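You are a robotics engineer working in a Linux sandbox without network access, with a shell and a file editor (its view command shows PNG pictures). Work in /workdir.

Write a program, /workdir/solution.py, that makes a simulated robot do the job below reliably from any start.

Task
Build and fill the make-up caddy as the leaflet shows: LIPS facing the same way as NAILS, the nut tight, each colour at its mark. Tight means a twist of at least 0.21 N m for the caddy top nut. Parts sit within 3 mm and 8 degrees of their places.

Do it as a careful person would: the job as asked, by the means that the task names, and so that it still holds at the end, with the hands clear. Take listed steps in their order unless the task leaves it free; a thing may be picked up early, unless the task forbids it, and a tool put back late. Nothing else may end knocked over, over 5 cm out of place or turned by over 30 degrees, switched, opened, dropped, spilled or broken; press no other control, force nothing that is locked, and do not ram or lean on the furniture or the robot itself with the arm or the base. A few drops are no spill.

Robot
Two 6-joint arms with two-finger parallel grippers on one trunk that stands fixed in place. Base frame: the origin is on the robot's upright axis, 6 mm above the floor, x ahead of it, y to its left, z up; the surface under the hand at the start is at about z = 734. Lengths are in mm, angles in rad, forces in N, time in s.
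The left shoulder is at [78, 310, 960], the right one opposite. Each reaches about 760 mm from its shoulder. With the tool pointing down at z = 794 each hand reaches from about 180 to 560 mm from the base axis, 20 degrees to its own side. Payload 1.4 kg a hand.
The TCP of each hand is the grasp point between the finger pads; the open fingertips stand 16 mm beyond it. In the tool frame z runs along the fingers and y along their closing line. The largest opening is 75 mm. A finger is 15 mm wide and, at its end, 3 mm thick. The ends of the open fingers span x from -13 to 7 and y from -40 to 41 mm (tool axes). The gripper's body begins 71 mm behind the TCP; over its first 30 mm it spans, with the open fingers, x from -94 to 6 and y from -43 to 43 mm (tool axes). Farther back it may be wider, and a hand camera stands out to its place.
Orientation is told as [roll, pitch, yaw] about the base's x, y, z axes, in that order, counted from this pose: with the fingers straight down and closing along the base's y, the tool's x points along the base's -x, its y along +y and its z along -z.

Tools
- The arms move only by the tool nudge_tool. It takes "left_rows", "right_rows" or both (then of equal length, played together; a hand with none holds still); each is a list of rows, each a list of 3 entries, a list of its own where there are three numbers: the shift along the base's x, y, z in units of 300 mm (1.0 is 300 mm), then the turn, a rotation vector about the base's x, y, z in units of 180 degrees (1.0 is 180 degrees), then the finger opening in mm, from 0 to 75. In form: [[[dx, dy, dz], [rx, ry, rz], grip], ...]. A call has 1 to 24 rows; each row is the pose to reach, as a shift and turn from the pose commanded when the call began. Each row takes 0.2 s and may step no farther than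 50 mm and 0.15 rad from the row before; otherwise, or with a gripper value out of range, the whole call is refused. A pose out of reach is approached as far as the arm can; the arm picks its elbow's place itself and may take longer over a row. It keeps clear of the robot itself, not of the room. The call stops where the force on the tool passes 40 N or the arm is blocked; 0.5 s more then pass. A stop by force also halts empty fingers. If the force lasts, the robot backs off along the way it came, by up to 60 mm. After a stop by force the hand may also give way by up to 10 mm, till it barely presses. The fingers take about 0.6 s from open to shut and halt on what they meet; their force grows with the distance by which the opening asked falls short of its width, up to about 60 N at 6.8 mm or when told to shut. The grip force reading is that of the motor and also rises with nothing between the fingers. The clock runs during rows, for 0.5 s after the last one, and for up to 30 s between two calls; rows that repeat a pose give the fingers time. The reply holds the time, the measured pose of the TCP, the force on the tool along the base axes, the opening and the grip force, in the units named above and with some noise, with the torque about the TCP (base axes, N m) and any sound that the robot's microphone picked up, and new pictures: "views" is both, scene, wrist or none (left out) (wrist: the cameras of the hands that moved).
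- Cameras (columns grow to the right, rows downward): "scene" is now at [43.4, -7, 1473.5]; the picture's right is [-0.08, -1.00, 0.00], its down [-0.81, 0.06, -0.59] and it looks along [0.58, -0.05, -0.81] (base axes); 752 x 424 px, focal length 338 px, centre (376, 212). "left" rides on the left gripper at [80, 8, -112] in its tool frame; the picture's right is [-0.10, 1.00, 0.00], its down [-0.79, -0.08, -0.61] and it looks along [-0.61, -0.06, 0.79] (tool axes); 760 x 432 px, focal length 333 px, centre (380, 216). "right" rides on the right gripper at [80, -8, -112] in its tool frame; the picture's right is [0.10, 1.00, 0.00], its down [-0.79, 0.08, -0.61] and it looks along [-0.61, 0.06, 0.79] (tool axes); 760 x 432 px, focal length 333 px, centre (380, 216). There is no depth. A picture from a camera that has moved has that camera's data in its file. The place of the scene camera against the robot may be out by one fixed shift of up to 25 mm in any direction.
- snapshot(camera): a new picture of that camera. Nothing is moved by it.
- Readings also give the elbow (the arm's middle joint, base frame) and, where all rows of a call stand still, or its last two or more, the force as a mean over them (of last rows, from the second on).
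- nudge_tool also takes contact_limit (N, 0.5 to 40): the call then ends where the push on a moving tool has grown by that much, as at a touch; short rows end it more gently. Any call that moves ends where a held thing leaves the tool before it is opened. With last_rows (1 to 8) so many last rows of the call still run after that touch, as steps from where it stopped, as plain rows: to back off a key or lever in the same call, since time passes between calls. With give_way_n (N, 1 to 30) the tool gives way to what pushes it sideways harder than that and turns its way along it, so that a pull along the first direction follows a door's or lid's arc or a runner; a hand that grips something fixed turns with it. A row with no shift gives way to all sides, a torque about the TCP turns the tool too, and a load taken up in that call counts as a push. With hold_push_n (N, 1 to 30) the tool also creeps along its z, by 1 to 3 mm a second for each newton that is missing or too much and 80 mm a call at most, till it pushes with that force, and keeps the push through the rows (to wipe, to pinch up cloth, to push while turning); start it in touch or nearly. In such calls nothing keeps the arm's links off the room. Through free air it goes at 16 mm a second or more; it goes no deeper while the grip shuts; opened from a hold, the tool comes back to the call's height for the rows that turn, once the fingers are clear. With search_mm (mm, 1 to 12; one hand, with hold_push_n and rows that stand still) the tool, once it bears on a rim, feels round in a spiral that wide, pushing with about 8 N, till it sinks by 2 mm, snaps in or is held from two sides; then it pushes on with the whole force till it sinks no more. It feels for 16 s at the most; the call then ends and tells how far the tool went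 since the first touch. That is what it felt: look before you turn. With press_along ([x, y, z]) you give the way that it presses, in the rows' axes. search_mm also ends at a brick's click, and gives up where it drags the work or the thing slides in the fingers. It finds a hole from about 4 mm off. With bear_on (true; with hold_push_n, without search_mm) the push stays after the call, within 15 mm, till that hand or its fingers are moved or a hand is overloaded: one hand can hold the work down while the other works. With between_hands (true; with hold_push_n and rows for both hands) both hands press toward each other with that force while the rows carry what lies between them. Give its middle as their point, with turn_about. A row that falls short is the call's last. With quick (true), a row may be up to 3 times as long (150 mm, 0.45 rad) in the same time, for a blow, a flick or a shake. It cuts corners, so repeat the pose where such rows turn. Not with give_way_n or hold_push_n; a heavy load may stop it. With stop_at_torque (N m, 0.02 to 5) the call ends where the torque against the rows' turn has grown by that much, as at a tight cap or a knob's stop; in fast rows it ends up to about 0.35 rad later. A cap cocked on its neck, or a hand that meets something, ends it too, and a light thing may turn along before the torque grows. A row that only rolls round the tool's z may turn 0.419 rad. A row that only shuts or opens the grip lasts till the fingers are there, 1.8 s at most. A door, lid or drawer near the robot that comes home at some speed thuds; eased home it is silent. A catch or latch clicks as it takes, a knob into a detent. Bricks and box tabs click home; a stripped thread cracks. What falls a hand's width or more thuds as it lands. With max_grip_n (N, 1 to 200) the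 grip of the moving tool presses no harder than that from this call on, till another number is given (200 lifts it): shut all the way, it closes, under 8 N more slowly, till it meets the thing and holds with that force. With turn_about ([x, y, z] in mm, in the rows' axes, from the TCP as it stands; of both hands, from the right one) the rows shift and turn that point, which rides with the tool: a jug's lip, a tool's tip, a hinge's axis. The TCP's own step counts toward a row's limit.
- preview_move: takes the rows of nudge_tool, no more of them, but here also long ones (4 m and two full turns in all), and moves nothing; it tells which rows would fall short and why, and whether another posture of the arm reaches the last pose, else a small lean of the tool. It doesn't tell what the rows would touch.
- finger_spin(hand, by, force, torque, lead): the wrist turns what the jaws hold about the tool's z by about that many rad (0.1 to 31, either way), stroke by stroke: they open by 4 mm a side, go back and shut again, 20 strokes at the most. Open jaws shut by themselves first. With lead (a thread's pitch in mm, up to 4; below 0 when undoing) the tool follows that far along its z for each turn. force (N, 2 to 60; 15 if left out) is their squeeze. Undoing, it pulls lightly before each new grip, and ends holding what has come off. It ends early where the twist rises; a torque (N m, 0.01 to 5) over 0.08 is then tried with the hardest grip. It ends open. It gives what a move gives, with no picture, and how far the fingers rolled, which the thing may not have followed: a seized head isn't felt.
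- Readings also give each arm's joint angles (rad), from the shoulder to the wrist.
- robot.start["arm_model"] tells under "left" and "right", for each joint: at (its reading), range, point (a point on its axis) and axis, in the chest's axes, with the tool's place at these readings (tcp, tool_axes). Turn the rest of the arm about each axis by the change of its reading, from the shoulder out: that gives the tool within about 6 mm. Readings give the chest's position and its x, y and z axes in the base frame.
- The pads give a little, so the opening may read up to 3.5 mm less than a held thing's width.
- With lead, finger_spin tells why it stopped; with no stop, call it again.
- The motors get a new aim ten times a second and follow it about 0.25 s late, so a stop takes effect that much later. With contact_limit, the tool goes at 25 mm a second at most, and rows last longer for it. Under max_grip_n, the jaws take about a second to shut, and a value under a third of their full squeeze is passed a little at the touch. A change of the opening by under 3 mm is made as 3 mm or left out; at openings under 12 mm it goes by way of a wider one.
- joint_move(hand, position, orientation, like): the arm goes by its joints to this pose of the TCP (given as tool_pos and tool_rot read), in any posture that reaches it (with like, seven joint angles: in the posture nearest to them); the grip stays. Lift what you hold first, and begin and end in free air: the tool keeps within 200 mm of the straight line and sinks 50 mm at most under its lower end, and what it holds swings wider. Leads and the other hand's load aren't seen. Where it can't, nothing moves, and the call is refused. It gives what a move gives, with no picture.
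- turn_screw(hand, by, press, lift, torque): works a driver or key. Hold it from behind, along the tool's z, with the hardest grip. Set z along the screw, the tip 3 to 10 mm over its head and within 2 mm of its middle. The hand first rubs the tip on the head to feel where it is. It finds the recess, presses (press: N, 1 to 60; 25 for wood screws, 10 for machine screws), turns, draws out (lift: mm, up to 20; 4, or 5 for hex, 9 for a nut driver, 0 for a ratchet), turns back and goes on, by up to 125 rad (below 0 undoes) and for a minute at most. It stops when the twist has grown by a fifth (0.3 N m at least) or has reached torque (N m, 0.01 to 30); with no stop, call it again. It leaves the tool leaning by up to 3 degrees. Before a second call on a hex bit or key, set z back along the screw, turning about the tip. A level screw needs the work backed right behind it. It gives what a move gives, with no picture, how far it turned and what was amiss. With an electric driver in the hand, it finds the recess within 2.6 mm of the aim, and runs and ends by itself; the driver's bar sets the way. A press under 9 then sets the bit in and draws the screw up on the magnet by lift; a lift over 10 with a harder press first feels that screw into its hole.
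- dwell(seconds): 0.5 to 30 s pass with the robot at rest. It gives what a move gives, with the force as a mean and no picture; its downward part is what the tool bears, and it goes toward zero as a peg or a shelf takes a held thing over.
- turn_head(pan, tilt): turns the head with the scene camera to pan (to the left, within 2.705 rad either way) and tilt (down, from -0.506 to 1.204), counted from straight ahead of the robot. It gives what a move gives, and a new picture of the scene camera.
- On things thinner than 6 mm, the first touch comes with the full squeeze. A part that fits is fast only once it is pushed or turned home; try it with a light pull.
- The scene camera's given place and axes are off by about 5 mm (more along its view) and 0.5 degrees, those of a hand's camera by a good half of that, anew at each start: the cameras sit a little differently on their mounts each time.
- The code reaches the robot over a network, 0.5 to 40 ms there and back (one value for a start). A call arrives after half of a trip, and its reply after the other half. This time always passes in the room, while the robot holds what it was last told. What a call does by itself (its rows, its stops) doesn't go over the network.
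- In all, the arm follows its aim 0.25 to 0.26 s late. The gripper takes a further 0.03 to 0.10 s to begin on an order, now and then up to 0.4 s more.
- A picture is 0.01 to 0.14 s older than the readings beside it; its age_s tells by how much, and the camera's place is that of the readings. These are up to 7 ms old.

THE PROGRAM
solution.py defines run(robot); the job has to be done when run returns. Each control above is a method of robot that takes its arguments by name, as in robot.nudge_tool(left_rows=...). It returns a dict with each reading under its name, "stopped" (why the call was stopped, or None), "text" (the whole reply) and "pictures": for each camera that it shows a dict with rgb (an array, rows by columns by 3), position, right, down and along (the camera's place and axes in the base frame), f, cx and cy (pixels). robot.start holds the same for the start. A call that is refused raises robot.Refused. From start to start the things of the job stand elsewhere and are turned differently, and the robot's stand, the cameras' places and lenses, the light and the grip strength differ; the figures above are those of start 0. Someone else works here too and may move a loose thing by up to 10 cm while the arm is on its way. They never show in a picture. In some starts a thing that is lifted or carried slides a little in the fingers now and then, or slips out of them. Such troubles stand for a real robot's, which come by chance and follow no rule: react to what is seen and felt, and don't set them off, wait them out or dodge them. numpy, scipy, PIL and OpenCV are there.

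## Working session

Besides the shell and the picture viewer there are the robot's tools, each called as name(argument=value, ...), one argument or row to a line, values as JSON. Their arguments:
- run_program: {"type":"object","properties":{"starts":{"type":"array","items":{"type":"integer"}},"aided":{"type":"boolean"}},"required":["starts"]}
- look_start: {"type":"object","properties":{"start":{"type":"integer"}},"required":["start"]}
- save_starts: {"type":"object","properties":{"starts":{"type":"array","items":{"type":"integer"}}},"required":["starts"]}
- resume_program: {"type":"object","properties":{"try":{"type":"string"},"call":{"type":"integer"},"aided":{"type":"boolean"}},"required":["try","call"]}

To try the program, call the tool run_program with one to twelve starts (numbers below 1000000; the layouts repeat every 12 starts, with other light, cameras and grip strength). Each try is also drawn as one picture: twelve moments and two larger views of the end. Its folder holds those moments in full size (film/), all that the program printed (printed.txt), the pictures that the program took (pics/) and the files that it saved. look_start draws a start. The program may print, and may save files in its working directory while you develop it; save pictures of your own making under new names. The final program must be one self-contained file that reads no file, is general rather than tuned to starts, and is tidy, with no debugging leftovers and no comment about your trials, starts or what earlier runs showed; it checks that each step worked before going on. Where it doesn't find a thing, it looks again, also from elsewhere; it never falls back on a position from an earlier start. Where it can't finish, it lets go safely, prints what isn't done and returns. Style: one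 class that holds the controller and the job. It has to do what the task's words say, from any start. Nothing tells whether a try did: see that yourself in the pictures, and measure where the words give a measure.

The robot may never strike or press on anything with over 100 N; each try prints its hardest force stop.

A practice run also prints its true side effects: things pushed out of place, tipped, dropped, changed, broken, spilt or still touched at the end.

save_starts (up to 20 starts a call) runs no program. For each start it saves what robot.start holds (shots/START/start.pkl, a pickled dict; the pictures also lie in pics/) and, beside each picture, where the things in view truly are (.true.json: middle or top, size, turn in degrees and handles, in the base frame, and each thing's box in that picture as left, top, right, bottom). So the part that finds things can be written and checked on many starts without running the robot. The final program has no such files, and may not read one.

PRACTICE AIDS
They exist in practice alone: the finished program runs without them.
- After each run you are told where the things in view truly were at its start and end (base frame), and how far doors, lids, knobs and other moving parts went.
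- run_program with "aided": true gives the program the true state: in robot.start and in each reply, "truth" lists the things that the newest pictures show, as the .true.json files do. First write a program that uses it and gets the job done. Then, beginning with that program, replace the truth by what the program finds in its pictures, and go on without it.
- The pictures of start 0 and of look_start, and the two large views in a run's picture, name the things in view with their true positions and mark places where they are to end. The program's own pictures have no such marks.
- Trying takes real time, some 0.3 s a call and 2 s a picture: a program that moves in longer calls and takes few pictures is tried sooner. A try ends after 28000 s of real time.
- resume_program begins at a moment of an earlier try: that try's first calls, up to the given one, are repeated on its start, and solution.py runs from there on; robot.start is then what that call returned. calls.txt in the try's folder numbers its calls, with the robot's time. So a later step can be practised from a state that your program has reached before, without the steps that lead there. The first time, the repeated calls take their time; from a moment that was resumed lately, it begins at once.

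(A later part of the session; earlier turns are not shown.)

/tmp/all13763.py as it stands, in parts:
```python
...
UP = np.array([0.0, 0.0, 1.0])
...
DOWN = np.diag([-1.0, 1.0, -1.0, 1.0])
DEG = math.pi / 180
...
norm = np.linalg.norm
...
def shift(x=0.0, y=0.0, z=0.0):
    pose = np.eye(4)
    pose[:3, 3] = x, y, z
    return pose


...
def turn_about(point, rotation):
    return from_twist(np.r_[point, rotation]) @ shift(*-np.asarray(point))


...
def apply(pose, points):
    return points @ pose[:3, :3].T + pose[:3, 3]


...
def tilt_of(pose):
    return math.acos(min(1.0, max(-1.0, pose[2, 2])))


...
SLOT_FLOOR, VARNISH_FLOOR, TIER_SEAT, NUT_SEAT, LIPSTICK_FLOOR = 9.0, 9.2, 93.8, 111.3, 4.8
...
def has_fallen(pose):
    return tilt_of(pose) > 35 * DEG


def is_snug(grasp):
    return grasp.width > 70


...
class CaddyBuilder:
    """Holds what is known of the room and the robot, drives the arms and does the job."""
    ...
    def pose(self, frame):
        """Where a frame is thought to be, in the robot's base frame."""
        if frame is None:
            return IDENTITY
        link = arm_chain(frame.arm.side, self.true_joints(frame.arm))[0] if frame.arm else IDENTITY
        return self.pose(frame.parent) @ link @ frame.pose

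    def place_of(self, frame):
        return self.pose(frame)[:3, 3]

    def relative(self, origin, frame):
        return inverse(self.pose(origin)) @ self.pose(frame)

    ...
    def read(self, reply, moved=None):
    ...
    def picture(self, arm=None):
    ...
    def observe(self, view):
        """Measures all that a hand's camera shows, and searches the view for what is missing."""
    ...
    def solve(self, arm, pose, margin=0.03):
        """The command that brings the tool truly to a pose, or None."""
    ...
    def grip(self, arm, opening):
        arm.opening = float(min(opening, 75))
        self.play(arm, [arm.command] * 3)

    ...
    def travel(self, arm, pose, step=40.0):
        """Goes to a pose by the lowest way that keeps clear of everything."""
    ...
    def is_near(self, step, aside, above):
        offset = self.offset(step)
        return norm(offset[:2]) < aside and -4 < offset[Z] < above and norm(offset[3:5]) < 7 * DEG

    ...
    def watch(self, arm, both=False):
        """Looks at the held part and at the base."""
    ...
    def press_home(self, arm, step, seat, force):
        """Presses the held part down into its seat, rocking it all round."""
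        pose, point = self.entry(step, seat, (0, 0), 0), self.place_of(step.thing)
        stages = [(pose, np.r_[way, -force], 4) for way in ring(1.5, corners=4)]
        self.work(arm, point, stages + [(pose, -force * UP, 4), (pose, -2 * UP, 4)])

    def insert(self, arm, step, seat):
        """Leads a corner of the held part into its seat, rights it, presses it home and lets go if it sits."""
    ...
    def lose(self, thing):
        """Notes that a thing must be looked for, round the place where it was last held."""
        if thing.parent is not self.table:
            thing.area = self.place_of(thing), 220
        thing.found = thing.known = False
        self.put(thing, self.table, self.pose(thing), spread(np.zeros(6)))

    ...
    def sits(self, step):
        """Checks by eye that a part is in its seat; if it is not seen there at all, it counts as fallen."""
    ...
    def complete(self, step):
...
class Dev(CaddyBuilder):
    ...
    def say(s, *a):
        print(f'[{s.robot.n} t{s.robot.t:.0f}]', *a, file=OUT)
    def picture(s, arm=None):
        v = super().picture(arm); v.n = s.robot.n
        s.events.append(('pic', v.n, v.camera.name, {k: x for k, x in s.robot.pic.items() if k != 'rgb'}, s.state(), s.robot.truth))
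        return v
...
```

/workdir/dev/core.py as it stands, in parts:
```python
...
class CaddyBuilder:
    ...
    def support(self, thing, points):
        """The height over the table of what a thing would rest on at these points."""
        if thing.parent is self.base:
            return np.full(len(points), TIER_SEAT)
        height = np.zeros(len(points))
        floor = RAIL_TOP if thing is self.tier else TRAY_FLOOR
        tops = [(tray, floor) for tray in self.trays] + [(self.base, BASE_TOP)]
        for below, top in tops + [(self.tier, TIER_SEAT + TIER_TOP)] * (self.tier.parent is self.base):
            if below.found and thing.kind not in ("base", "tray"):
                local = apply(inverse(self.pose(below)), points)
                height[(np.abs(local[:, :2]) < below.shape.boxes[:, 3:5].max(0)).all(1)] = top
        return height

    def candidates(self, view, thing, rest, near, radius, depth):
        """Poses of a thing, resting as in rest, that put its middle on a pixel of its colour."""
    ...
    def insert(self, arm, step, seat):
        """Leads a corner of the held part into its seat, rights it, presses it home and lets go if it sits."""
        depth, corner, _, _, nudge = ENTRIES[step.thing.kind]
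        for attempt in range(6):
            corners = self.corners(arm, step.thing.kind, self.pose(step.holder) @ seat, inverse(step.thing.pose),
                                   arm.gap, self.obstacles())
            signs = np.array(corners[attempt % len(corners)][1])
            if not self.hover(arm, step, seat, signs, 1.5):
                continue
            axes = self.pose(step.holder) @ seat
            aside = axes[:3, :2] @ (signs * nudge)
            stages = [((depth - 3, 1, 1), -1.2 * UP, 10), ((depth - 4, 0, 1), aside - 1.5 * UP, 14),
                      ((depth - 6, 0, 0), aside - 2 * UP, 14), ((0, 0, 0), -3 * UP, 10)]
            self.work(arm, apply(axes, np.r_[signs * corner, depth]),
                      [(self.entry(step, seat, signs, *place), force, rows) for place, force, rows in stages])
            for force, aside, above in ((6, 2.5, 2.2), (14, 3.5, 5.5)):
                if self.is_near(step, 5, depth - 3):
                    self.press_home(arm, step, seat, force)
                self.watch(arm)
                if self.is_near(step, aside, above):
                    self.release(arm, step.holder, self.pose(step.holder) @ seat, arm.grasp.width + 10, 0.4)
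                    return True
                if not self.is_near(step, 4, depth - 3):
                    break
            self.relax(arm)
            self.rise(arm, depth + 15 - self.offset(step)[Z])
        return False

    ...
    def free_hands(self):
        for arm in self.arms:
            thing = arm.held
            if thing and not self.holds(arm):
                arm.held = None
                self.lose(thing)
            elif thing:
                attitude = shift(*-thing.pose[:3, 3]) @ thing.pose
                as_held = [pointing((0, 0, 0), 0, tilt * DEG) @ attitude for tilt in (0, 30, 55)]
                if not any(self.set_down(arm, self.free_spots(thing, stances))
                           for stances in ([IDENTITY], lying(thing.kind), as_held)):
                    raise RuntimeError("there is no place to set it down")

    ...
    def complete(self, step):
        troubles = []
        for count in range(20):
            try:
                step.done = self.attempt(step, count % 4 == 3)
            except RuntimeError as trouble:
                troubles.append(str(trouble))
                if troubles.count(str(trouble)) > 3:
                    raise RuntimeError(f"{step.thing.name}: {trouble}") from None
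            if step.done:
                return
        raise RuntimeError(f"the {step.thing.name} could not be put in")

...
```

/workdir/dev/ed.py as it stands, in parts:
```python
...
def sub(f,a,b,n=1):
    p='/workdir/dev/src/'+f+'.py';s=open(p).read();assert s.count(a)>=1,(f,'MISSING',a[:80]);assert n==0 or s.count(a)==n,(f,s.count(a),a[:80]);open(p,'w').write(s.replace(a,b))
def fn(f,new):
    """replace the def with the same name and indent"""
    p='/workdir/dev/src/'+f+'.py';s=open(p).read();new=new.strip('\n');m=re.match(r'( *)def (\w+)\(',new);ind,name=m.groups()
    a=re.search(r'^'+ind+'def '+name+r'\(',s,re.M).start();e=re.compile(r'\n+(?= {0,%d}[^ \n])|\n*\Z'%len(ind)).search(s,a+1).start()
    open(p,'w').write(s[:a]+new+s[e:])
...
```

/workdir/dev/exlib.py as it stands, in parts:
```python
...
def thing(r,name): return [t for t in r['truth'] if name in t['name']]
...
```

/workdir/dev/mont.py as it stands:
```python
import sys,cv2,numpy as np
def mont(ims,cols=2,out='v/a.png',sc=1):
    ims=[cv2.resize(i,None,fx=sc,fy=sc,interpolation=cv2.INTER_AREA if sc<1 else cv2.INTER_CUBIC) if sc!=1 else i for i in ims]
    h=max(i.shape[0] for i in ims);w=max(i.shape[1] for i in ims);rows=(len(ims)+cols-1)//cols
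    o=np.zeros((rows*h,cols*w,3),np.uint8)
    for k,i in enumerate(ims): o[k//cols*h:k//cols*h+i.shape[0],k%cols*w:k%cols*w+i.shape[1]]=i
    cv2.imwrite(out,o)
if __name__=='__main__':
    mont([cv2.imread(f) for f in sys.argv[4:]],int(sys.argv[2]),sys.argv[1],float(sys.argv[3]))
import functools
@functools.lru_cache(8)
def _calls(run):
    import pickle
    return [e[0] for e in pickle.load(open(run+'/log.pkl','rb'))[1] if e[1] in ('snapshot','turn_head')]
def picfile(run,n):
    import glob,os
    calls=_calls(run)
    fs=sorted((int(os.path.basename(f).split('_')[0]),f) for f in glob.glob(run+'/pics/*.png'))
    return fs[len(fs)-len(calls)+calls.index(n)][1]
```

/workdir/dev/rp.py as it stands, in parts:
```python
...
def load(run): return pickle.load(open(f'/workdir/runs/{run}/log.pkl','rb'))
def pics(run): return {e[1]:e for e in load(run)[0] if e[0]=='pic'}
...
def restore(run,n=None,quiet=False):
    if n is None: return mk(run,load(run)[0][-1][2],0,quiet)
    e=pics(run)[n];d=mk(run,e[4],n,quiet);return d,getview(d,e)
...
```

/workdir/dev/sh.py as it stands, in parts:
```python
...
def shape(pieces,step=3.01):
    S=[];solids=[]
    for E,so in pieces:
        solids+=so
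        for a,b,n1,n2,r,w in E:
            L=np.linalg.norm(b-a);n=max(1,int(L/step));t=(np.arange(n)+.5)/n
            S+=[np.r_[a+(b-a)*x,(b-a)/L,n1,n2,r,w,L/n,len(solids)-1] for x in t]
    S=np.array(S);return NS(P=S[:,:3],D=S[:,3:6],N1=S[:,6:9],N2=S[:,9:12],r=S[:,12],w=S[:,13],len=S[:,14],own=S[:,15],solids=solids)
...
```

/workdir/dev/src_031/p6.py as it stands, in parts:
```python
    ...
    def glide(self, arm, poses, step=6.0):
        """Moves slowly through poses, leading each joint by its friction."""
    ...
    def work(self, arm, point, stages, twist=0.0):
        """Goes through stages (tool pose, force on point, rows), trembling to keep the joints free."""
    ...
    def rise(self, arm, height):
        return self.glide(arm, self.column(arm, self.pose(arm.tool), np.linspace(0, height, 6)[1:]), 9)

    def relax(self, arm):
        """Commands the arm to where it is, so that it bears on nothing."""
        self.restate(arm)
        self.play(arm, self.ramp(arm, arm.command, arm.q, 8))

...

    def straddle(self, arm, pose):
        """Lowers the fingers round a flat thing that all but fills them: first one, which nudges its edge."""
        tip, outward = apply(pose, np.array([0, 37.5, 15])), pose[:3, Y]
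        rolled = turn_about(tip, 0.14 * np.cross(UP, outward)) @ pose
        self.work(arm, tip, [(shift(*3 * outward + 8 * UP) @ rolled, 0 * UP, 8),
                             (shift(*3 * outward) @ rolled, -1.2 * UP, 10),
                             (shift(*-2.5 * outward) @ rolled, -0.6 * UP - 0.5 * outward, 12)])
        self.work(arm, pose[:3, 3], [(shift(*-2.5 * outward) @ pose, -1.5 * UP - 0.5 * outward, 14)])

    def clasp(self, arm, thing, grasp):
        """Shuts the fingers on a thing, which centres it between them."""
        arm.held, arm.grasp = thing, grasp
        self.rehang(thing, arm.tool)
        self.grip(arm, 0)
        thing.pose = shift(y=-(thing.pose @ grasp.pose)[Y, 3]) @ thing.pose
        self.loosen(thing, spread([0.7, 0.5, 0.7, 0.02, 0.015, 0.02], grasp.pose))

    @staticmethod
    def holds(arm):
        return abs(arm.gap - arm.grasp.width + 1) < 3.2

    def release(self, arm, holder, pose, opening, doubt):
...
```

View /workdir/v/a.png

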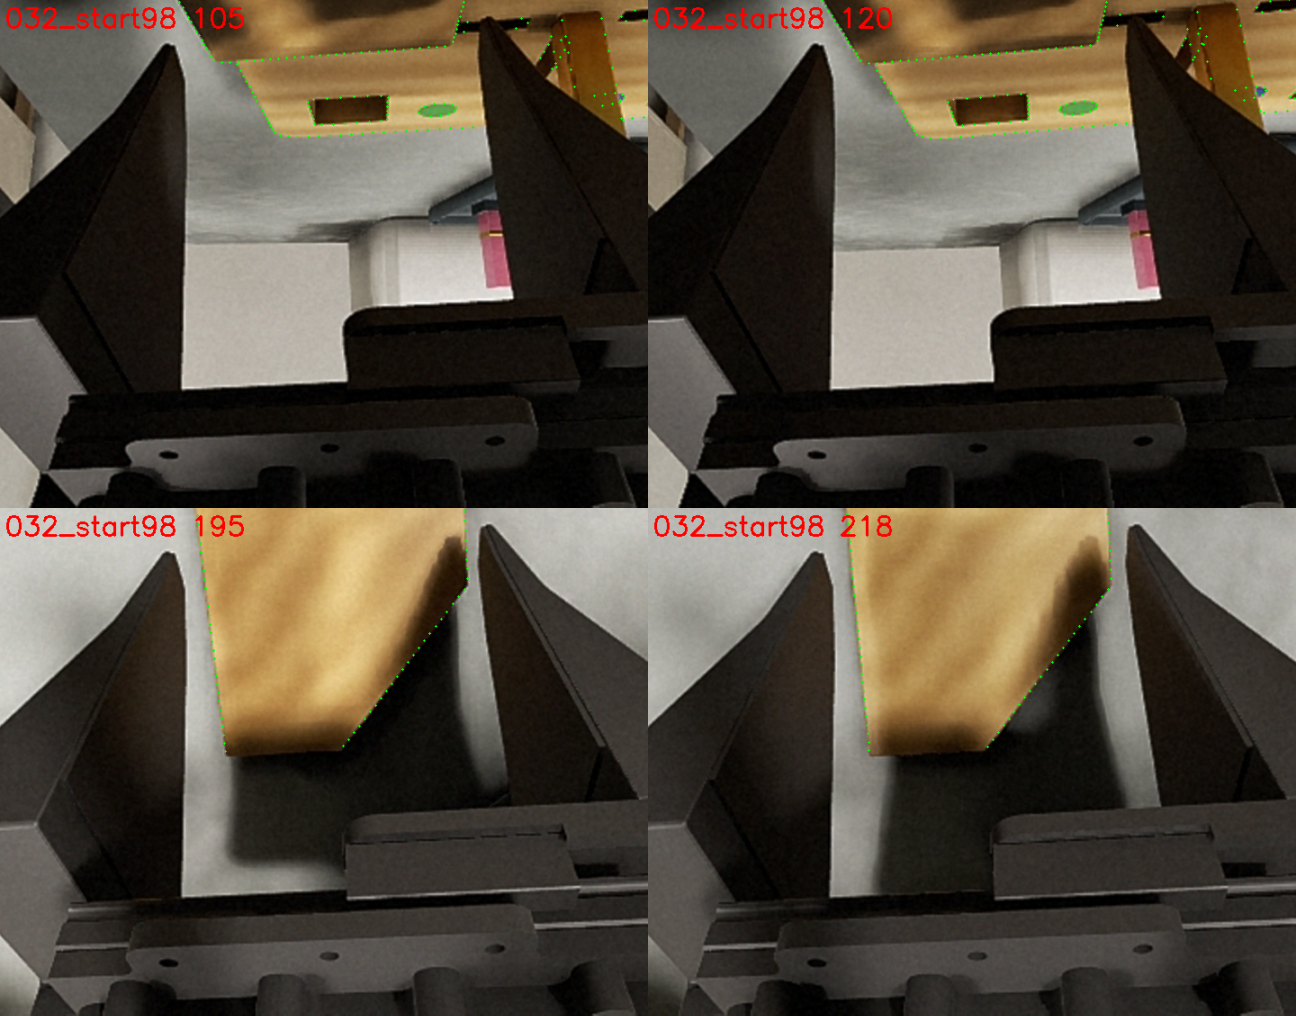

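```bash
cd /workdir; ls runs | awk -F_ '{print $1}' | uniq -c | tr '\n' ' '; ls runs/*/log.pkl | wc -l; cat > dev/t35.py <<'E'
import sys;sys.path.insert(0,'/workdir/dev')
from rp import *
for run in sorted(os.path.basename(r) for a in sys.argv[1:] for r in glob.glob(f'/workdir/runs/{a}*')):
    if not os.path.exists(f'/workdir/runs/{run}/log.pkl') or 'RESTAGE divider' not in open(f'/workdir/runs/{run}/out.txt').read(): continue
    ev,log=load(run); P=pics(run); L={e[0]:e for e in log}
    for n in sorted(P):
        if P[n][2]=='scene': continue
        nm=P[n][2]
        seq=[]
        for k in range(n+1,n+8):
            if k not in L or L[k][1]!='nudge_tool' or nm+'_rows' not in L[k][2]: break
            seq.append(L[k])
            if L[k][2][nm+'_rows'][-1][2]==0: break
        if len(seq)<3 or seq[-1][2][nm+'_rows'][-1][2]!=0 or seq[0][2][nm+'_rows'][-1][2]!=75 or len(seq[0][2][nm+'_rows'])<20: continue
        try:
            d,v=restore(run,n,True); d.observe(v)
        except Exception as e: print(run,n,'err',e); continue
        arm=d.arms[nm=='right']
        c=[t for t in d.dividers if has_fallen(d.pose(t))]
        if not c: continue
        t=min(c,key=lambda t:norm(d.place_of(t)-d.place_of(arm.tool)))
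        out=[]
        def tips():
            T=d.relative(t,arm.tool); up=np.sign(d.pose(t)[2,1]); r=[]
            for y in (37.5,-37.5):
                p=apply(T,np.array([[7,y,15.5],[-4,y,16]])); p=p[np.argmin(p[:,1]*up)]; r.append(f'({abs(p[0])-36:4.1f} {p[1]*up+3:4.1f} z{p[2]:.0f}{"+-"[int(p[0]<0)]})')
            return ''.join(r)
        out.append(tips())
        for e in seq[:-1]:
            d.read(e[3],arm); arm.command=arm.q; out.append(tips())
        print(run[:3],run[9:],n,nm[0],'OK ' if seq[-1][3][nm+'_finger_gap']>60 else 'BAD',f'tilt{tilt_of(d.pose(arm.tool)@DOWN)/DEG:3.0f} cam{d.pose(arm.tool)[2,0]:5.2f} q3 {arm.q[2]:.1f} h{apply(d.pose(t),t.shape.centre)[2]-d.place_of(d.table)[2]:5.1f}',out[0],out[-2],out[-1])
E
python3 dev/t35.py 022 023 024 025 026 027 028 031 032
```

```text
      1 002       3 003       1 004       1 005       2 006       1 007       2 008       6 009       1 010       2 011       1 012       1 013       1 014       1 015       4 016      12 017       5 018      12 019      12 020      12 021      12 022      12 023      12 024       1 025       1 026       1 027      12 028       1 029       1 030       3 031      12 032 146
022 60 221 l OK  tilt 43 cam-0.69 q3 2.6 h  4.3 ( 1.4 14.7 z32-)( 1.6 14.7 z32+) (-3.0  1.1 z36-)( 5.2 11.9 z36+) (-4.2  0.6 z37-)( 7.2  1.7 z37+)
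022 62 213 r OK  tilt 48 cam-0.74 q3 1.2 h  3.5 ( 2.9 15.5 z31-)( 0.1 15.2 z31+) (-2.9  1.7 z32-)( 5.1 12.5 z32+) (-3.1  0.7 z32-)( 6.0  1.9 z32+)
022 62 244 r BAD tilt 36 cam 0.59 q3 2.0 h  5.0 (-0.4 14.3 z33-)( 3.4 14.8 z33+) (10.3  5.8 z36-)(-7.6 13.0 z37+) ( 2.1  7.8 z30-)( 0.9  7.9 z30+)
022 62 276 r BAD tilt 38 cam-0.61 q3 2.1 h  9.4 ( 2.5 14.7 z33+)( 0.5 14.4 z32-) (-4.1  1.9 z33+)( 6.2 13.4 z34-) (-3.3  1.4 z35+)( 6.3  2.4 z35-)
022 62 304 r OK  tilt 43 cam-0.68 q3 1.9 h  5.0 ( 1.2 15.8 z33+)( 1.8 15.9 z33-) (-4.9  2.0 z33+)( 6.9 13.7 z33-) (-4.3  1.3 z35+)( 7.3  3.1 z35-)
022 63 167 l OK  tilt 11 cam 0.19 q3 2.3 h  3.7 ( 2.3 15.3 z20-)( 0.7 15.5 z20+) (-2.1  2.3 z20-)( 4.2 13.5 z20+) (-2.8  2.2 z19-)( 5.8  3.5 z19+)
022 63 196 l OK  tilt 35 cam 0.57 q3 2.2 h  4.6 ( 2.0 15.3 z33+)( 1.0 15.0 z33-) ( 1.7  3.0 z33+)( 0.6 13.1 z33-) (-2.2  2.2 z34+)( 5.2  3.5 z34-)
022 64 124 l OK  tilt 60 cam-0.86 q3 2.9 h 15.5 ( 2.3 14.7 z30-)( 0.7 14.4 z29+) (-3.8  0.8 z35-)( 6.0 11.0 z32+) (-2.2  0.3 z39-)( 5.2  0.6 z39+)
022 64 155 l OK  tilt 35 cam 0.57 q3 2.6 h  4.4 ( 1.5 13.9 z33-)( 1.5 14.3 z33+) (-0.5  1.8 z33-)( 2.7 12.3 z33+) (-3.3  1.6 z34-)( 6.3  2.9 z34+)
022 64 187 r OK  tilt 42 cam-0.68 q3 1.0 h  3.2 ( 2.5 13.8 z35+)( 0.5 13.8 z34-) (-4.1  3.1 z34+)( 6.3 14.4 z34-) (-1.2  0.5 z35+)( 4.2  1.2 z35-)
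022 65 254 l OK  tilt 14 cam-0.14 q3 1.1 h 17.0 ( 3.5 17.9 z20-)(-0.5 18.1 z20+) (-3.2  5.3 z21-)( 5.3 16.3 z19+) (-4.2  2.8 z21-)( 7.2  4.6 z21+)
022 65 282 l OK  tilt 30 cam 0.50 q3 2.1 h  4.4 ( 1.1 18.2 z33+)( 1.9 17.2 z32-) (-4.3  4.0 z35+)( 6.4 15.4 z35-) (-4.1  2.6 z36+)( 7.0  4.0 z35-)
022 65 311 l OK  tilt 27 cam 0.45 q3 1.6 h  3.8 ( 2.0 16.6 z33+)( 1.0 16.6 z33-) (-0.8  2.9 z33+)( 3.0 13.8 z34-) (-2.4  1.7 z34+)( 5.3  3.2 z35-)
022 65 340 l OK  tilt 31 cam 0.51 q3 2.0 h  3.8 ( 1.5 17.9 z34+)( 1.5 18.0 z34-) (-4.6  4.3 z35+)( 6.7 15.8 z35-) (-5.1  4.1 z36+)( 8.1  6.1 z36-)
022 66 260 l BAD tilt 14 cam-0.01 q3 1.2 h 43.3 ( 5.2 10.7 z41+)(-2.2 11.0 z41-) (-3.2  1.9 z33+)( 5.4  9.7 z41-) (-3.7  2.1 z33+)( 6.6  3.0 z34-)
022 66 276 l BAD tilt 14 cam 0.00 q3 1.3 h 43.2 ( 4.7 11.7 z41+)(-1.7 11.9 z41-) (-2.4  0.9 z31+)( 4.6  8.6 z39-) (-3.1  2.1 z30+)( 6.1  3.0 z31-)
022 66 293 l BAD tilt 14 cam-0.00 q3 1.2 h 43.2 ( 5.3 11.6 z42+)(-2.3 11.6 z42-) (-2.2  1.9 z32+)( 4.3  9.6 z40-) (-2.9  2.3 z32+)( 5.9  3.5 z34-)
022 67 217 l OK  tilt 15 cam 0.18 q3 2.2 h 19.2 ( 3.5 14.9 z37+)(-0.5 15.1 z37-) (-5.6  1.5 z30+)( 7.7 12.8 z33-) (-6.3 -2.4 z30+)( 9.3  0.2 z31-)
022 67 246 l BAD tilt 36 cam 0.59 q3 2.4 h  3.5 ( 3.0 16.1 z31+)(-0.0 15.7 z31-) (-0.3  3.1 z33+)( 2.6 13.4 z33-) (-4.8 10.6 z35+)( 7.8 12.9 z35-)
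022 67 274 l OK  tilt 36 cam 0.58 q3 2.4 h  3.5 ( 3.4 13.8 z32+)(-0.4 13.2 z32-) ( 0.7  3.1 z32+)( 1.6 13.1 z33-) (-2.6  2.3 z33+)( 5.6  3.4 z34-)
022 70 310 l OK  tilt 54 cam-0.76 q3 2.4 h 19.7 ( 4.5 16.9 z32-)(-1.5 16.6 z33+) (-4.0  2.1 z35-)( 6.2 12.5 z35+) (-3.5  3.0 z34-)( 6.5  4.1 z34+)
022 70 341 l OK  tilt 33 cam 0.54 q3 2.3 h  5.3 ( 1.9 14.5 z33-)( 1.1 14.0 z34+) (-2.9  1.0 z34-)( 5.0 12.1 z34+) (-3.0  0.8 z37-)( 6.0  1.9 z37+)
022 70 373 l OK  tilt 35 cam 0.57 q3 2.3 h  4.0 ( 0.7 13.6 z34+)( 2.3 13.8 z34-) (-4.8  3.3 z35+)( 7.0 14.6 z35-) (-5.5  2.5 z34+)( 8.5  4.3 z34-)
032 98 105 l BAD tilt 34 cam-0.55 q3 2.5 h 24.8 ( 1.5 15.0 z33-)( 1.5 15.7 z33+) (-5.9  7.2 z30-)( 8.1 18.5 z32+) (-4.7  7.0 z28-)( 7.7  8.1 z29+)
032 98 120 l BAD tilt 32 cam-0.54 q3 2.5 h 25.6 ( 2.7 15.2 z34-)( 0.3 15.6 z35+) (-7.5  6.3 z32-)( 9.6 17.6 z33+) (-5.8  6.1 z30-)( 8.8  7.5 z31+)
032 98 141 l BAD tilt 29 cam-0.48 q3 2.5 h 29.2 ( 0.6 12.3 z28-)( 2.4 13.6 z29+) (-3.1 -0.4 z38-)( 5.2 10.8 z37+) (-4.1 -3.9 z40-)( 7.1 -0.6 z40+)
032 98 165 l OK  tilt  4 cam 0.07 q3 1.6 h 24.5 ( 1.3 14.9 z22-)( 1.7 14.7 z21+) (-2.5  1.4 z21-)( 4.7 12.4 z21+) (-3.8  1.0 z21-)( 6.8  2.2 z21+)
032 98 195 l BAD tilt 27 cam 0.45 q3 1.0 h  4.3 ( 0.5 16.0 z33+)( 2.5 16.3 z33-) (-5.6  5.8 z37+)( 7.7 17.6 z36-) (-3.2  4.0 z37+)( 6.2  5.3 z37-)
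032 98 218 l BAD tilt 31 cam 0.51 q3 0.8 h  4.0 ( 1.1 19.0 z34+)( 1.9 19.0 z34-) (-6.6  8.1 z33+)( 8.7 19.7 z34-) (-4.8  7.8 z35+)( 7.8  8.8 z36-)
032 98 237 l BAD tilt 32 cam 0.53 q3 1.0 h  3.6 (-0.1 19.6 z33+)( 3.1 19.8 z34-) (-5.7  8.2 z34+)( 7.9 19.6 z34-) (-3.2  6.6 z35+)( 6.2  8.0 z35-)
```

```bash
cd /workdir; for r in 022_start60 022_start62 022_start63 022_start64 022_start65 022_start67 022_start70; do echo == $r; grep -E "DROP divider|hunt divider True|SETDOWN divider|GAVEUP divider" -A0 runs/$r/out.txt | grep -v '^--' | awk 'f||/DROP/{f=1;print}' | sed -E 's/ t[0-9]+\]/]/; s/ +/ /g' | cut -c1-90 | head -12; done; for r in runs/023* runs/024*; do echo -n "$(basename $r):$(grep -c 'DROP' $r/out.txt)/$(grep -c 'RESTAGE divider' $r/out.txt)/$(ls $r/log.pkl 2>/dev/null | wc -l) "; done
```

```text
== 022_start60
[190] DROP divider 3 18
[195] hunt divider True 0.95 [544.8 282.3 762.1] yaw -93.9 tilt 88.0
[208] hunt divider True 1.0 [431.9 325.7 746.2] yaw 176.6 tilt 88.0
[212] hunt divider True 0.97 [453.2 288.3 746.2] yaw -94.5 tilt 90.4
[227] SETDOWN divider
[246] hunt divider True 0.95 [389.7 225.8 740.8] yaw 19.9 tilt 0.2
== 022_start62
[181] DROP divider 10 20
[187] hunt divider True 0.94 [405.5 191. 755.2] yaw -75.5 tilt 100.7
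[198] hunt divider True 1.0 [384.8 196.8 741.8] yaw -79.2 tilt 92.3
[219] SETDOWN divider
[234] hunt divider True 0.98 [ 358.9 -214.8 743.5] yaw -178.3 tilt 90.0
[255] hunt divider True 0.98 [ 384.3 -204.5 739.8] yaw -179.5 tilt 90.3
[267] hunt divider True 0.96 [ 364.7 -233.9 741.5] yaw -179.9 tilt 88.4
[288] hunt divider True 0.97 [ 403. -233.3 744.9] yaw 179.4 tilt 92.3
[310] SETDOWN divider
[325] hunt divider True 0.98 [ 360.1 -211.2 735.6] yaw 0.4 tilt 0.3
== 022_start63
[140] DROP divider 22 23
[158] hunt divider True 0.97 [284.6 263.4 751.4] yaw -94.8 tilt 90.4
[173] SETDOWN divider
[187] hunt divider True 0.97 [278. 167.8 752.4] yaw 150.0 tilt 90.2
[202] SETDOWN divider
[218] hunt divider True 0.93 [ 506.1 -122.6 747.2] yaw 3.0 tilt 0.3
[380] SETDOWN divider
[395] hunt divider True 0.98 [337.6 205. 746.1] yaw 0.6 tilt 0.2
[504] SETDOWN divider
[516] hunt divider True 0.9 [341.2 203.2 746.1] yaw 0.3 tilt 0.2
== 022_start64
[109] DROP divider 7 18
[114] hunt divider True 0.98 [415.5 235.3 771.9] yaw -87.2 tilt 107.9
[130] SETDOWN divider
[145] hunt divider True 0.98 [294.7 240.1 748.5] yaw 21.4 tilt 89.1
[161] SETDOWN divider
[176] hunt divider True 0.97 [331.2 235.7 747.8] yaw -159.3 tilt 89.1
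[193] SETDOWN divider
[206] hunt divider True 0.98 [ 362.4 -215.7 743.5] yaw 0.0 tilt 0.2
== 022_start65
[216] DROP divider 3 12
[221] hunt divider True 0.93 [515.6 319.2 766.1] yaw -73.3 tilt 90.9
[232] hunt divider True 0.95 [495.5 325.9 773.5] yaw -60.0 tilt 102.1
[243] hunt divider True 0.95 [496.7 334.5 772.3] yaw -55.4 tilt 99.8
[260] SETDOWN divider
[273] hunt divider True 0.97 [321.1 229. 753. ] yaw 169.6 tilt 89.9
[288] SETDOWN divider
[302] hunt divider True 0.97 [326.8 268.5 755. ] yaw 23.4 tilt 91.7
[317] SETDOWN divider
[330] hunt divider True 0.96 [321.3 232.7 753.1] yaw 169.4 tilt 89.8
[346] SETDOWN divider
[360] hunt divider True 0.97 [327.4 272.4 748.1] yaw 23.9 tilt 0.1
== 022_start67
[194] DROP divider 11 24
[206] hunt divider True 0.97 [336.9 192.7 749.7] yaw 3.5 tilt 79.5
[223] SETDOWN divider
[237] hunt divider True 0.98 [289.1 189.4 743.8] yaw 170.1 tilt 90.0
[264] hunt divider True 0.98 [260. 197.4 743.8] yaw 166.5 tilt 90.4
[266] hunt divider True 0.9 [508. 311.8 747.4] yaw -82.6 tilt 5.2
[280] SETDOWN divider
[296] hunt divider True 0.79 [ 318.8 -222. 738.7] yaw -39.7 tilt 0.1
[334] hunt divider True 0.89 [508.6 312.4 747.1] yaw -82.3 tilt 5.4
== 022_start70
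[273] DROP divider 4 17
[278] hunt divider True 0.92 [535. 208.3 754.8] yaw -96.2 tilt 89.9
[289] hunt divider True 0.94 [527.4 177.6 750.5] yaw -95.6 tilt 89.4
[300] hunt divider True 0.95 [503. 189.5 753.8] yaw -91.1 tilt 92.5
[316] SETDOWN divider
[331] hunt divider True 0.95 [330.5 174.7 738.3] yaw 2.0 tilt 89.5
[347] SETDOWN divider
[362] hunt divider True 0.95 [329.4 170. 738.1] yaw 177.6 tilt 90.4
[379] SETDOWN divider
[393] hunt divider True 0.99 [330.4 168.3 732.3] yaw 1.1 tilt 0.2
023_start72:0/0/1 023_start73:0/0/1 023_start74:0/0/1 023_start75:0/0/1 023_start76:0/0/1 023_start77:0/0/1 023_start78:0/0/1 023_start79:0/0/1 023_start80:0/0/1 023_start81:0/0/1 023_start82:0/0/1 023_start83:0/0/1 024_start72:0/0/1 024_start73:0/0/1 024_start74:0/0/1 024_start75:0/0/1 024_start76:0/0/1 024_start77:0/0/1 024_start78:0/0/1 024_start79:0/0/1 024_start80:0/0/1 024_start81:0/0/1 024_start82:0/0/1 024_start83:0/0/1 
```

```bash
cd /workdir; grep -n -A10 "def release" dev/src_022/p6.py; W=170 dev/w.sh 022_start70 316 331 '^!!|\] [A-Zh]|shake|glide'; W=170 dev/w.sh 022_start65 288 302 '^!!|\] [A-Zh]|shake|glide';  W=170 dev/w.sh 022_start64 130 145 '^!!|\] [A-Zh]|shake|glide'
```

```text
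124:    def release(self, arm, holder, pose, opening, doubt):
125-        """Lets go of the held thing, which is then near pose on holder, and lifts the hand clear."""
126-        thing = arm.held
127-        self.relax(arm)
128-        self.unclasp(arm, holder, pose, opening, doubt)
129-        if is_snug(arm.grasp):
130-            self.glide(arm, [self.pose(arm.tool) @ shift(z=-16)], 3)
131-        arm.droop = np.zeros(6)
132-        self.rise(arm, self.headroom(arm, self.pose(arm.tool), thing))
133-
134-    def unclasp(self, arm, holder, pose, opening, doubt):
[316] WATCH [201. 147.3 37.8] [70. -83.4 -98.4] inhand [-2.1 -0.2 1.5 0.1 -0.2 -1.2] 70.7
[316] SETDOWN divider
[319] WATCH [42.1 199.9 16.7] [0.8 -1.6 -24.] inhand [-1.9 -0.5 1.5 0.3 -0.2 -1.2] 70.7
[320] glide [-2.3 -0.4 -1.3] [0.6 -0.1 -0.3]
[321] shake [-0.6 0.9 -1.8] [0.4 -0.3 -0.4] [0.5 -1.4 -1.7 1.3 -3.8 7.]
[322] shake [-0.6 0.9 -0.8] [0.2 0.1 0.4] [1.5 0.2 -6.9 5.6 -4.2 -0.1]
[323] WATCH [37.5 200.7 -3.9] [0.2 -0.1 -23.4] inhand [-1.8 -0.4 1.4 0.3 -0.2 -1.2] 70.7
[324] WORK True [36.2 201.8 -10.3] [0.9 -0.1 -24.] F [1.2, 1.1, 0.7]
[327] glide [-1.2 -1.5 -0.1] [-0.2 0.4 -0.3]
[328] glide [-1.4 0.1 -1.] [0. 0.3 0.]
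[328] RESTAGED True
[331] hunt divider True 0.95 [330.5 174.7 738.3] yaw 2.0 tilt 89.5
[288] WATCH [-198.6 122.2 21.4] [37.6 -103.4 -109.2] inhand [4.1 0.4 2. -0.1 -0.1 0.3] 70.8
[288] SETDOWN divider
[291] WATCH [-228.3 156.5 17.2] [0.9 0.7 66.8] inhand [4.2 0.7 2.1 0.4 0.4 0.4] 70.8
[292] glide [-1.7 -0.8 -2.] [0. 0.6 -0.]
[293] shake [-0.4 0.6 -1.] [0.2 0.4 0.2] [-0.1 -1. -0.2 1.8 -4.9 -5.3]
[294] WATCH [-227.4 155. -3.] [0.1 0.1 67.1] inhand [4.2 0.9 2.3 0.8 0.3 0.6] 70.8
[295] WORK True [-227.5 152.8 -7.9] [-0. 0.4 67.3] F [0.2, 2.2, 1.6]
[298] glide [0.7 -1.3 0.6] [-0.2 -0.2 -0.2]
[299] glide [0.1 0.1 -1.2] [0.1 0.1 -0.1]
[299] RESTAGED True
[302] hunt divider True 0.97 [326.8 268.5 755.] yaw 23.4 tilt 91.7
[130] WATCH [-257.3 154.8 48.4] [105.8 -9.2 -8.] inhand [-6.4 -0.1 1.6 -0. -0.5 -0.7] 70.8
[130] SETDOWN divider
[133] WATCH [-286.5 47.6 14.6] [1.3 0.2 96.6] inhand [-6.1 -0. 1.2 0.1 -0.4 -0.7] 70.8
[134] glide [-2.3 -1.1 -1.4] [0.5 0.7 -0.1]
[135] shake [-0.7 0.7 -1.3] [0.6 0.3 -0.2] [0.4 -0. 0.9 -5.2 -7.6 0.1]
[136] shake [-0. -1. -1.] [0. 0. -0.1] [-2.1 -3.9 -1. 3.9 -3.6 -3.6]
[137] WATCH [-284.7 46.8 -3.3] [0.3 -0.1 97.2] inhand [-5.9 -0. 1.1 0.1 -0.4 -0.7] 70.8
[138] WORK True [-287.1 42.9 -10.7] [0.7 1.4 97.1] F [-1.9, -1.3, 1.9]
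[141] glide [0.4 0.3 0.7] [0. -0.5 -0.2]
[142] glide [1.6 -0.1 0.3] [0. -0.2 -0.]
[142] RESTAGED True
[145] hunt divider True 0.98 [294.7 240.1 748.5] yaw 21.4 tilt 89.1
```

```bash
cd /workdir; sed -n 1,219p dev/src/p1.py | grep -v '^$' | sed -n 95,175p
```

```text
        pose = pose @ shift(*offset) @ turn(axis, sense * angle)
        points.append(pose[:3, 3])
        axes.append(sense * pose[:3, axis])
    return pose @ shift(44, -166.3 * side) @ turn(X, side * QUARTER), np.array(points), np.array(axes)
def arm_jacobian(side, q):
    _, points, axes = arm_chain(side, q)
    return np.c_[np.cross(points, axes), axes].T
def arm_joints(side, pose):
    """The joint angles for a tool pose, or None if it is too far."""
    wrist = pose[:3, 3] - 44 * pose[:3, X] - 166.3 * pose[:3, Z]
    heading = math.atan2(wrist[Y], wrist[X])
    local = turn(Z, -heading) @ pose
    swing = math.acos(min(1.0, max(-1.0, -side * local[Y, Z])))
    pitch = math.atan2(local[X, Z], local[Z, Z]) % (2 * math.pi)
    out = math.hypot(wrist[X], wrist[Y]) - 20 - 74 * math.sin(pitch)
    up = wrist[Z] - 74 * math.cos(pitch)
    cosine = (out ** 2 + up ** 2 - UPPER_ARM ** 2 - FOREARM ** 2) / (2 * UPPER_ARM * FOREARM)
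    if abs(cosine) > 1:
        return None
    bend = math.acos(cosine)
    shoulder = math.atan2(out, up) - math.atan2(FOREARM * math.sin(bend), UPPER_ARM + FOREARM * cosine)
    elbow = bend + FOREARM_BEND
    x = (turn(X, side * swing) @ turn(Y, -pitch) @ local)[:3, X]
    return np.array([-side * heading, shoulder, elbow, pitch - shoulder - elbow, swing,
                     math.atan2(-x[Z], x[X])])
def arm_sag(side, q):
    """How far the arm's weight bends each joint beyond its reading."""
    tool, points, axes = arm_chain(side, q)
    centres = np.vstack([(points[:-1] + points[1:]) / 2, apply(tool, np.array([-34, 0, -96]))])
    outer = np.triu(np.ones((6, 6))) * LINK_MASS
    lever = outer @ centres - outer.sum(1)[:, None] * points
    return JOINT_FLEX * 9.81e-3 * (lever[:, X] * axes[:, Y] - lever[:, Y] * axes[:, X])
def read_joints(reply, name):
    """The joint readings, sharpened by the finer readings of the tool's and the elbow's place."""
    side = SIDES[name]
    q = np.array(reply[name + "_joint angles"], float)[[0, 1, 3, 4, 5, 6]]
    tool, points, axes = arm_chain(side, q)
    origin = shoulder_pose(side)[:3, 3]
    rotation = Rotation.from_euler("xyz", reply[name + "_tool_rot"]).as_matrix() @ DOWN[:3, :3]
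    slope = np.vstack([np.eye(6) / 0.001, np.cross(axes, tool[:3, 3] - points).T / 0.1, axes.T / 0.001,
                       np.cross(axes, points[2] - points).T * (np.arange(6) < 2) / 0.1])
    miss = np.r_[np.zeros(6), (reply[name + "_tool_pos"] - origin - tool[:3, 3]) / 0.1,
                 Rotation.from_matrix(rotation @ tool[:3, :3].T).as_rotvec() / 0.001,
                 (reply[name + "_elbow"] - origin - points[2]) / 0.1]
    return q + np.linalg.lstsq(slope, miss, rcond=None)[0]
def pointing(point, yaw, tilt=0.0):
    """A tool pose at point, its fingers tilted from straight down toward the heading yaw."""
    return shift(*point) @ turn(Z, yaw) @ turn(Y, -tilt) @ DOWN
def camera_pose(picture):
    pose = shift(*picture["position"])
    u, _, v = np.linalg.svd(np.array([picture["right"], picture["down"], picture["along"]]).T)
    pose[:3, :3] = u @ v
    return pose
def finger_section(z):
    """A finger's back edge (its front edge is at x = 7) and its thickness at this z of the tool."""
    return (np.interp(z, [-60, -36, 0, 16], [-94, -51, -18.5, -4]),
            np.interp(z, [-56, -12, 16], [27, 7.6, 3]))
@lru_cache(maxsize=None)
def hand_balls(side, gap):
    """The hand as balls [x, y, z, radius] in the tool's frame."""
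    balls = []
    for z in (16, 11, 6, 0, -7, -15, -24, -34, -45):
        back, thickness = finger_section(z)
        for x, y, sign in product(np.linspace(back, 7, 2 + int((7 - back) / 10)), (0, thickness), (1, -1)):
            balls.append((x, sign * (gap / 2 + y), z, 0))
    half = max(48, gap / 2 + 27) - 10
    balls += [(x, y, z, 10) for x, y, z in product(np.linspace(-84, -3, 5), np.linspace(-half, half, 6),
                                                   (-62, -80, -98))]
    balls += [(-44, 0, z, 45) for z in (-125, -165)]
    balls += [(89, 8 * side, -123, 22), (60, 8 * side, -135, 16), (30, 8 * side, -130, 16)]
    return np.array(balls)
```

```bash
cd /workdir; cp -r dev/src dev/src_032; cat dev/ed.py; python3 - <<'E'
import sys;sys.path.insert(0,'/workdir/dev')
from ed import *
fn('p6','''    def straddle(self, arm, pose):
        """Lowers the fingers round a flat thing that all but fills them: first one, which nudges its edge."""
        for side in (1, -1):
            tip, outward = np.array([0, 37.5 * side, 15]), side * pose[:3, Y]
            rolled = turn_about(apply(pose, tip), 0.14 * np.cross(UP, outward)) @ pose
            if self.solve(arm, rolled) is not None:
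                break
        self.work(arm, pose[:3, 3], [(shift(*4 * outward + 9 * UP) @ rolled, 0 * UP, 10)])
        inward = shift(*-3 * outward) @ self.bear_down(arm, shift(*4 * outward) @ rolled, tip, 0 * UP)
        self.work(arm, apply(pose, tip), [(inward @ rolled, -0.6 * UP - 0.8 * outward, 12)])
        self.bear_down(arm, inward @ pose, 15 * UP, -0.5 * outward)

    def bear_down(self, arm, pose, tip, push):
        """Bears down ever harder on a point of the tool, unless it gets below its place. Gives how it has sunk."""
        for force in (1.2, 2.5, 4):
            self.work(arm, apply(pose, tip), [(pose, push - force * UP, 12)])
            sunk = apply(pose, tip)[Z] - apply(self.pose(arm.tool), tip)[Z]
            if sunk > 2:
                break
        return shift(z=-np.clip(sunk, 0, 4))
''')
sub('p6','''        if is_snug(arm.grasp):
            self.glide(arm, [self.pose(arm.tool) @ shift(z=-16)], 3)
''','''        if is_snug(arm.grasp) and holder is self.table and not has_fallen(pose):
            self.slip_off(arm, pose)
''')
sub('p6','''    def unclasp(self''','''    def slip_off(self, arm, pose):
        """Lifts the fingers off the edges of a standing divider: up its plane, and over to where its slope gives room."""
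        self.glide(arm, [shift(*pose[:3, :3] @ way) @ self.pose(arm.tool) for way in ((0, 0, 14), (-6, 0, 30))], 3)

    def unclasp(self''')
sub('p7','''                if self.is_near(step, 5, depth - 3):
                    self.press_home(arm, step, seat, force)
                self.watch(arm)
                if self.is_near(step, aside, above):
''','''                if self.holds(arm) and self.is_near(step, 5, depth - 3):
                    self.press_home(arm, step, seat, force)
                if self.holds(arm):
                    self.watch(arm)
                if self.is_near(step, aside, above) or not self.holds(arm):
''')
sub('p7','''"""Leads a corner of the held part into its seat, rights it, presses it home and lets go if it sits."""''','''"""Leads a corner of the held part into its seat, rights it and presses it home. Tells whether it was left there."""''')
sub('p9','''                self.lose(thing)
            elif thing:''','''                self.lose(thing)
                self.relax(arm)
                self.grip(arm, arm.grasp.width + 10)
                self.rise(arm, 25)
            elif thing:''')
sub('p9','for count in range(20):','for count in range(40):')
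sub('p4','''                height[(np.abs(local[:, :2]) < below.shape.boxes[:, 3:5].max(0)).all(1)] = top
''','''                height[(np.abs(local[:, :2]) < below.shape.boxes[:, 3:5].max(0)).all(1)] = top
        if thing is self.tier and self.steps:
            height[norm(points[:, :2] - self.place_of(self.base)[:2], axis=1) < 20] = TIER_SEAT
''')
E
diff dev/src/p6.py dev/src_032/p6.py | head -5; W=170 dev/w.sh 032_start104 355 420 '^!!|\] [A-Zh]' | head -50
```

```text
import re
def sub(f,a,b,n=1):
    p='/workdir/dev/src/'+f+'.py';s=open(p).read();assert s.count(a)>=1,(f,'MISSING',a[:80]);assert n==0 or s.count(a)==n,(f,s.count(a),a[:80]);open(p,'w').write(s.replace(a,b))
def fn(f,new):
    """replace the def with the same name and indent"""
    p='/workdir/dev/src/'+f+'.py';s=open(p).read();new=new.strip('\n');m=re.match(r'( *)def (\w+)\(',new);ind,name=m.groups()
    a=re.search(r'^'+ind+'def '+name+r'\(',s,re.M).start();e=re.compile(r'\n+(?= {0,%d}[^ \n])|\n*\Z'%len(ind)).search(s,a+1).start()
    open(p,'w').write(s[:a]+new+s[e:])
def rm(f,name,ind='    '):
    p='/workdir/dev/src/'+f+'.py';s=open(p).read()
    a=re.search(r'^'+ind+'def '+name+r'\(',s,re.M).start();e=re.compile(r'\n+(?= {0,%d}[^ \n])|\n*\Z'%len(ind)).search(s,a+1).end()
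    open(p,'w').write(s[:a]+s[e:])
108,125c108,113
<         for side in (1, -1):
<             tip, outward = np.array([0, 37.5 * side, 15]), side * pose[:3, Y]
<             rolled = turn_about(apply(pose, tip), 0.14 * np.cross(UP, outward)) @ pose
<             if self.solve(arm, rolled) is not None:
[356] WATCH [0.5 -5. 57.6] [5.5 -6.6 -0.5] inhand [0.2 0.2 0.8 0.3 -0.2 0.1] 15.8
[360] WATCH [3.4 2. 23.1] [6.7 -6.7 0.1] inhand [0.3 0.2 0.7 0.3 0.3 0.1] 15.8
[362] WORK True [-1.7 -0.2 0.5] [-0.1 0.1 -0.5] F [-0.3, 0.6, 0.0]
[363] WORK True [-1.1 0.1 0.3] [-0. -0.1 0.1] F [1.0, 0.1, -0.8]
[364] WATCH [-0.4 0.7 0.1] [0.1 -0.2 0.1] inhand [0.3 0.2 0.7 0.3 0.2 0.4] 15.8
[367] INSERTED blue varnish True
[368] SITS blue varnish True 0.79 [-0.2 0.4 0.] [0.2 0.6 0.3]
[368] TAKE yellow varnish right [615.1 -299.9 740.6] yaw 77.0 tilt 0.6 tilt 20 [0.7 3.7 63.1]
[377] TOOK True 15.6 [0. 1.1 0.8 0.9 1.7 0.4]
[379] WATCH [-446.8 -138.8 19.7] [0.8 -0.1 -29.2] inhand [-1.2 0. -1.3 0.1 -0. -0.4] 15.6
[379] HOVER yellow varnish [-1 -1]
[381] WATCH [4.3 -1.4 118.2] [0.4 -0.6 0.2] inhand [-0.9 -0. -1.6 -0. -0.4 -0.1] 15.6
[384] WATCH [1.3 -2.7 56.1] [6.6 -6.5 -0.3] inhand [-0.8 0.1 -1.7 0.4 -0.2 0.1] 15.6
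[386] WATCH [1.5 3.3 22.6] [7.1 -6.6 -0.9] inhand [-0.8 0.2 -1.7 0.7 -0. 0.6] 15.6
[389] WATCH [1.2 5.1 17.5] [7.4 -6.3 -0.5] inhand [-0.8 0.3 -1.7 0.9 0.1 0.7] 15.6
[392] WATCH [3.4 4.5 20.9] [7.4 -6.9 -0.2] inhand [-0.8 0.3 -1.8 1. 0.3 1.] 15.8
[394] WORK True [-1.9 -2.2 0.4] [-0.2 0.1 -0.2] F [0.2, 1.2, 0.3]
[395] WORK True [-0.7 -1.1 0.4] [-0.3 0.5 0.] F [1.2, 2.5, 0.2]
[396] WATCH [0.2 0.3 0.6] [-0.3 -0.1 0.2] inhand [-0.7 0.2 -2.1 0.6 0.2 1.1] 15.8
[399] INSERTED yellow varnish True
[400] SITS yellow varnish True 0.79 [0.3 0.1 0.9] [-1. -0.1 1.2]
[400] TAKE teal varnish right [612.6 -400. 740.3] yaw 6.7 tilt 0.2 tilt 20 [-3.5 1.3 63.1]
[411] TOOK True 15.3 [-0.2 1.1 0.8 0.9 1.6 0.]
[413] WATCH [112.6 -401.6 26.8] [-0.2 -0.7 -9.9] inhand [2. 0.1 2.5 0.2 -0.7 0.2] 15.3
[413] HOVER teal varnish [-1 -1]
[415] WATCH [-1. -1.9 120.7] [0.2 0.8 -1.3] inhand [1.8 0.3 2.8 0.5 -0.5 0.5] 15.3
[418] WATCH [-0.2 -0.4 54.2] [6.7 -6.1 0.1] inhand [1.6 0.3 3.1 0.5 -0.2 0.5] 15.3
```

```bash
cd /workdir; cat > dev/x5.py <<'E'


# ======== drop harness: dividers anywhere, varnish and tier at their seats
_play = Dev.play
def _hplay(s, arm, commands, **o):
    if not (getattr(s, 'dropping', 0) and arm.held): return _play(s, arm, commands, **o)
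    s.dropping = 0; k = max(2, int(len(commands) * s.rnd.uniform(.1, 1))); s.say('DROP', arm.held.name, k, len(commands))
    _play(s, arm, commands[:max(0, k - 8)]); raw = s.robot._r.nudge_tool
    def opened(**a):
        for row in a[arm.name + '_rows'][-2:]: row[2] = min(75, arm.grasp.width + 12)
        return raw(**a)
    real = s.robot._r; s.robot._r = Record(nudge_tool=opened); _play(s, arm, commands[max(0, k - 8):k]); s.robot._r = real
    s.grip(arm, 0); return False
Dev.play = _hplay
def _victim(s, arm, which):
    if not hasattr(s, 'rnd'):
        s.rnd = np.random.default_rng(int(abs(s.robot.start['pictures']['left']['rgb'][::9, ::9].astype(int).sum()))); s.hit = []
    if arm.held and arm.held.kind in which and arm.held.index.start not in s.hit and s.rnd.random() < which[arm.held.kind]:
        s.hit.append(arm.held.index.start); s.dropping = 1
def _travel(s, arm, pose, *a, **k):
    _victim(s, arm, {'divider': .6}); return CaddyBuilder.travel(s, arm, pose, *a, **k)
Dev.travel = _travel
_wk = Dev.work
def _work(s, arm, *a):
    _victim(s, arm, {'divider': 1, 'varnish': 1, 'tier': 1, 'nut': 1}); return _wk(s, arm, *a)
Dev.work = _work
_gl = Dev.glide
def _glide(s, arm, poses, *a):
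    if len(poses) == 1: _victim(s, arm, {'divider': .5, 'varnish': .3, 'tier': .5, 'nut': .5})
    return _gl(s, arm, poses, *a)
Dev.glide = _glide
def _complete(s, st):
    if s.steps.index(st) in (5, 6, 7) or st.thing.kind == 'lipstick': st.done = True; return
    try: CaddyBuilder.complete(s, st)
    except RuntimeError as e:
        print('GAVE UP', e); s.say('GAVEUP', st.thing.name); st.done = True; st.thing.area = None
        if st.thing is s.tier: raise
Dev.complete = _complete
def _slip_off(s, arm, pose):
    def tell(w):
        s.picture(arm); s.say('EXIT', w, [(t['centre'], t.get('tilt')) for t in (s.robot.truth or []) if 'divider' in t['name'] and 'tray' not in t['name'] and norm(np.array(t['centre'][:2]) - pose[:2, 3]) < 60])
    tell('opened')
    if s.rnd.random() < .35: s.glide(arm, [s.pose(arm.tool) @ shift(z=-16)], 3); tell('A')
    else: CaddyBuilder.slip_off(s, arm, pose); tell('B')
Dev.slip_off = _slip_off
E
python3 - <<'E'
import pickle
ev,log=pickle.load(open('/workdir/runs/032_start98/log.pkl','rb'))
t=[e for e in ev if e[0]=='pic'][20][5]; print(type(t), str(t)[:700])
E
dev/b.sh dev/x5.py; python3 dev/lint.py; grep -n "class Record" -A8 dev/src/p1.py
```

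```text
<class 'list'> [{'name': 'caddy base', 'centre': [492.0, 21.0, 793.0], 'size': [210.0, 200.0, 124.0], 'yaw': -158.0, 'tilt': 0, 'foot_top_z': [731.0, 855.0]}, {'name': 'caddy divider', 'centre': [388.0, 367.0, 780.0], 'size': [72.0, 6.0, 85.0], 'yaw': -84.0, 'tilt': 0, 'foot_top_z': [737.0, 822.0]}, {'name': 'caddy divider', 'centre': [423.0, 370.0, 780.0], 'size': [72.0, 6.0, 85.0], 'yaw': -84.0, 'tilt': 0, 'foot_top_z': [737.0, 822.0]}, {'name': 'caddy divider', 'centre': [458.0, 374.0, 780.0], 'size': [72.0, 6.0, 85.0], 'yaw': -84.0, 'tilt': 0, 'foot_top_z': [737.0, 822.0]}, {'name': 'caddy divider', 'centre': [493.0, 378.0, 780.0], 'size': [72.0, 6.0, 85.0], 'yaw': -84.0, 'tilt': 0, 'foot_top_z': [737.
undefined {'trouble'}
unused {'_', '__init__'}
self? set()
long [1758, 1909]
```

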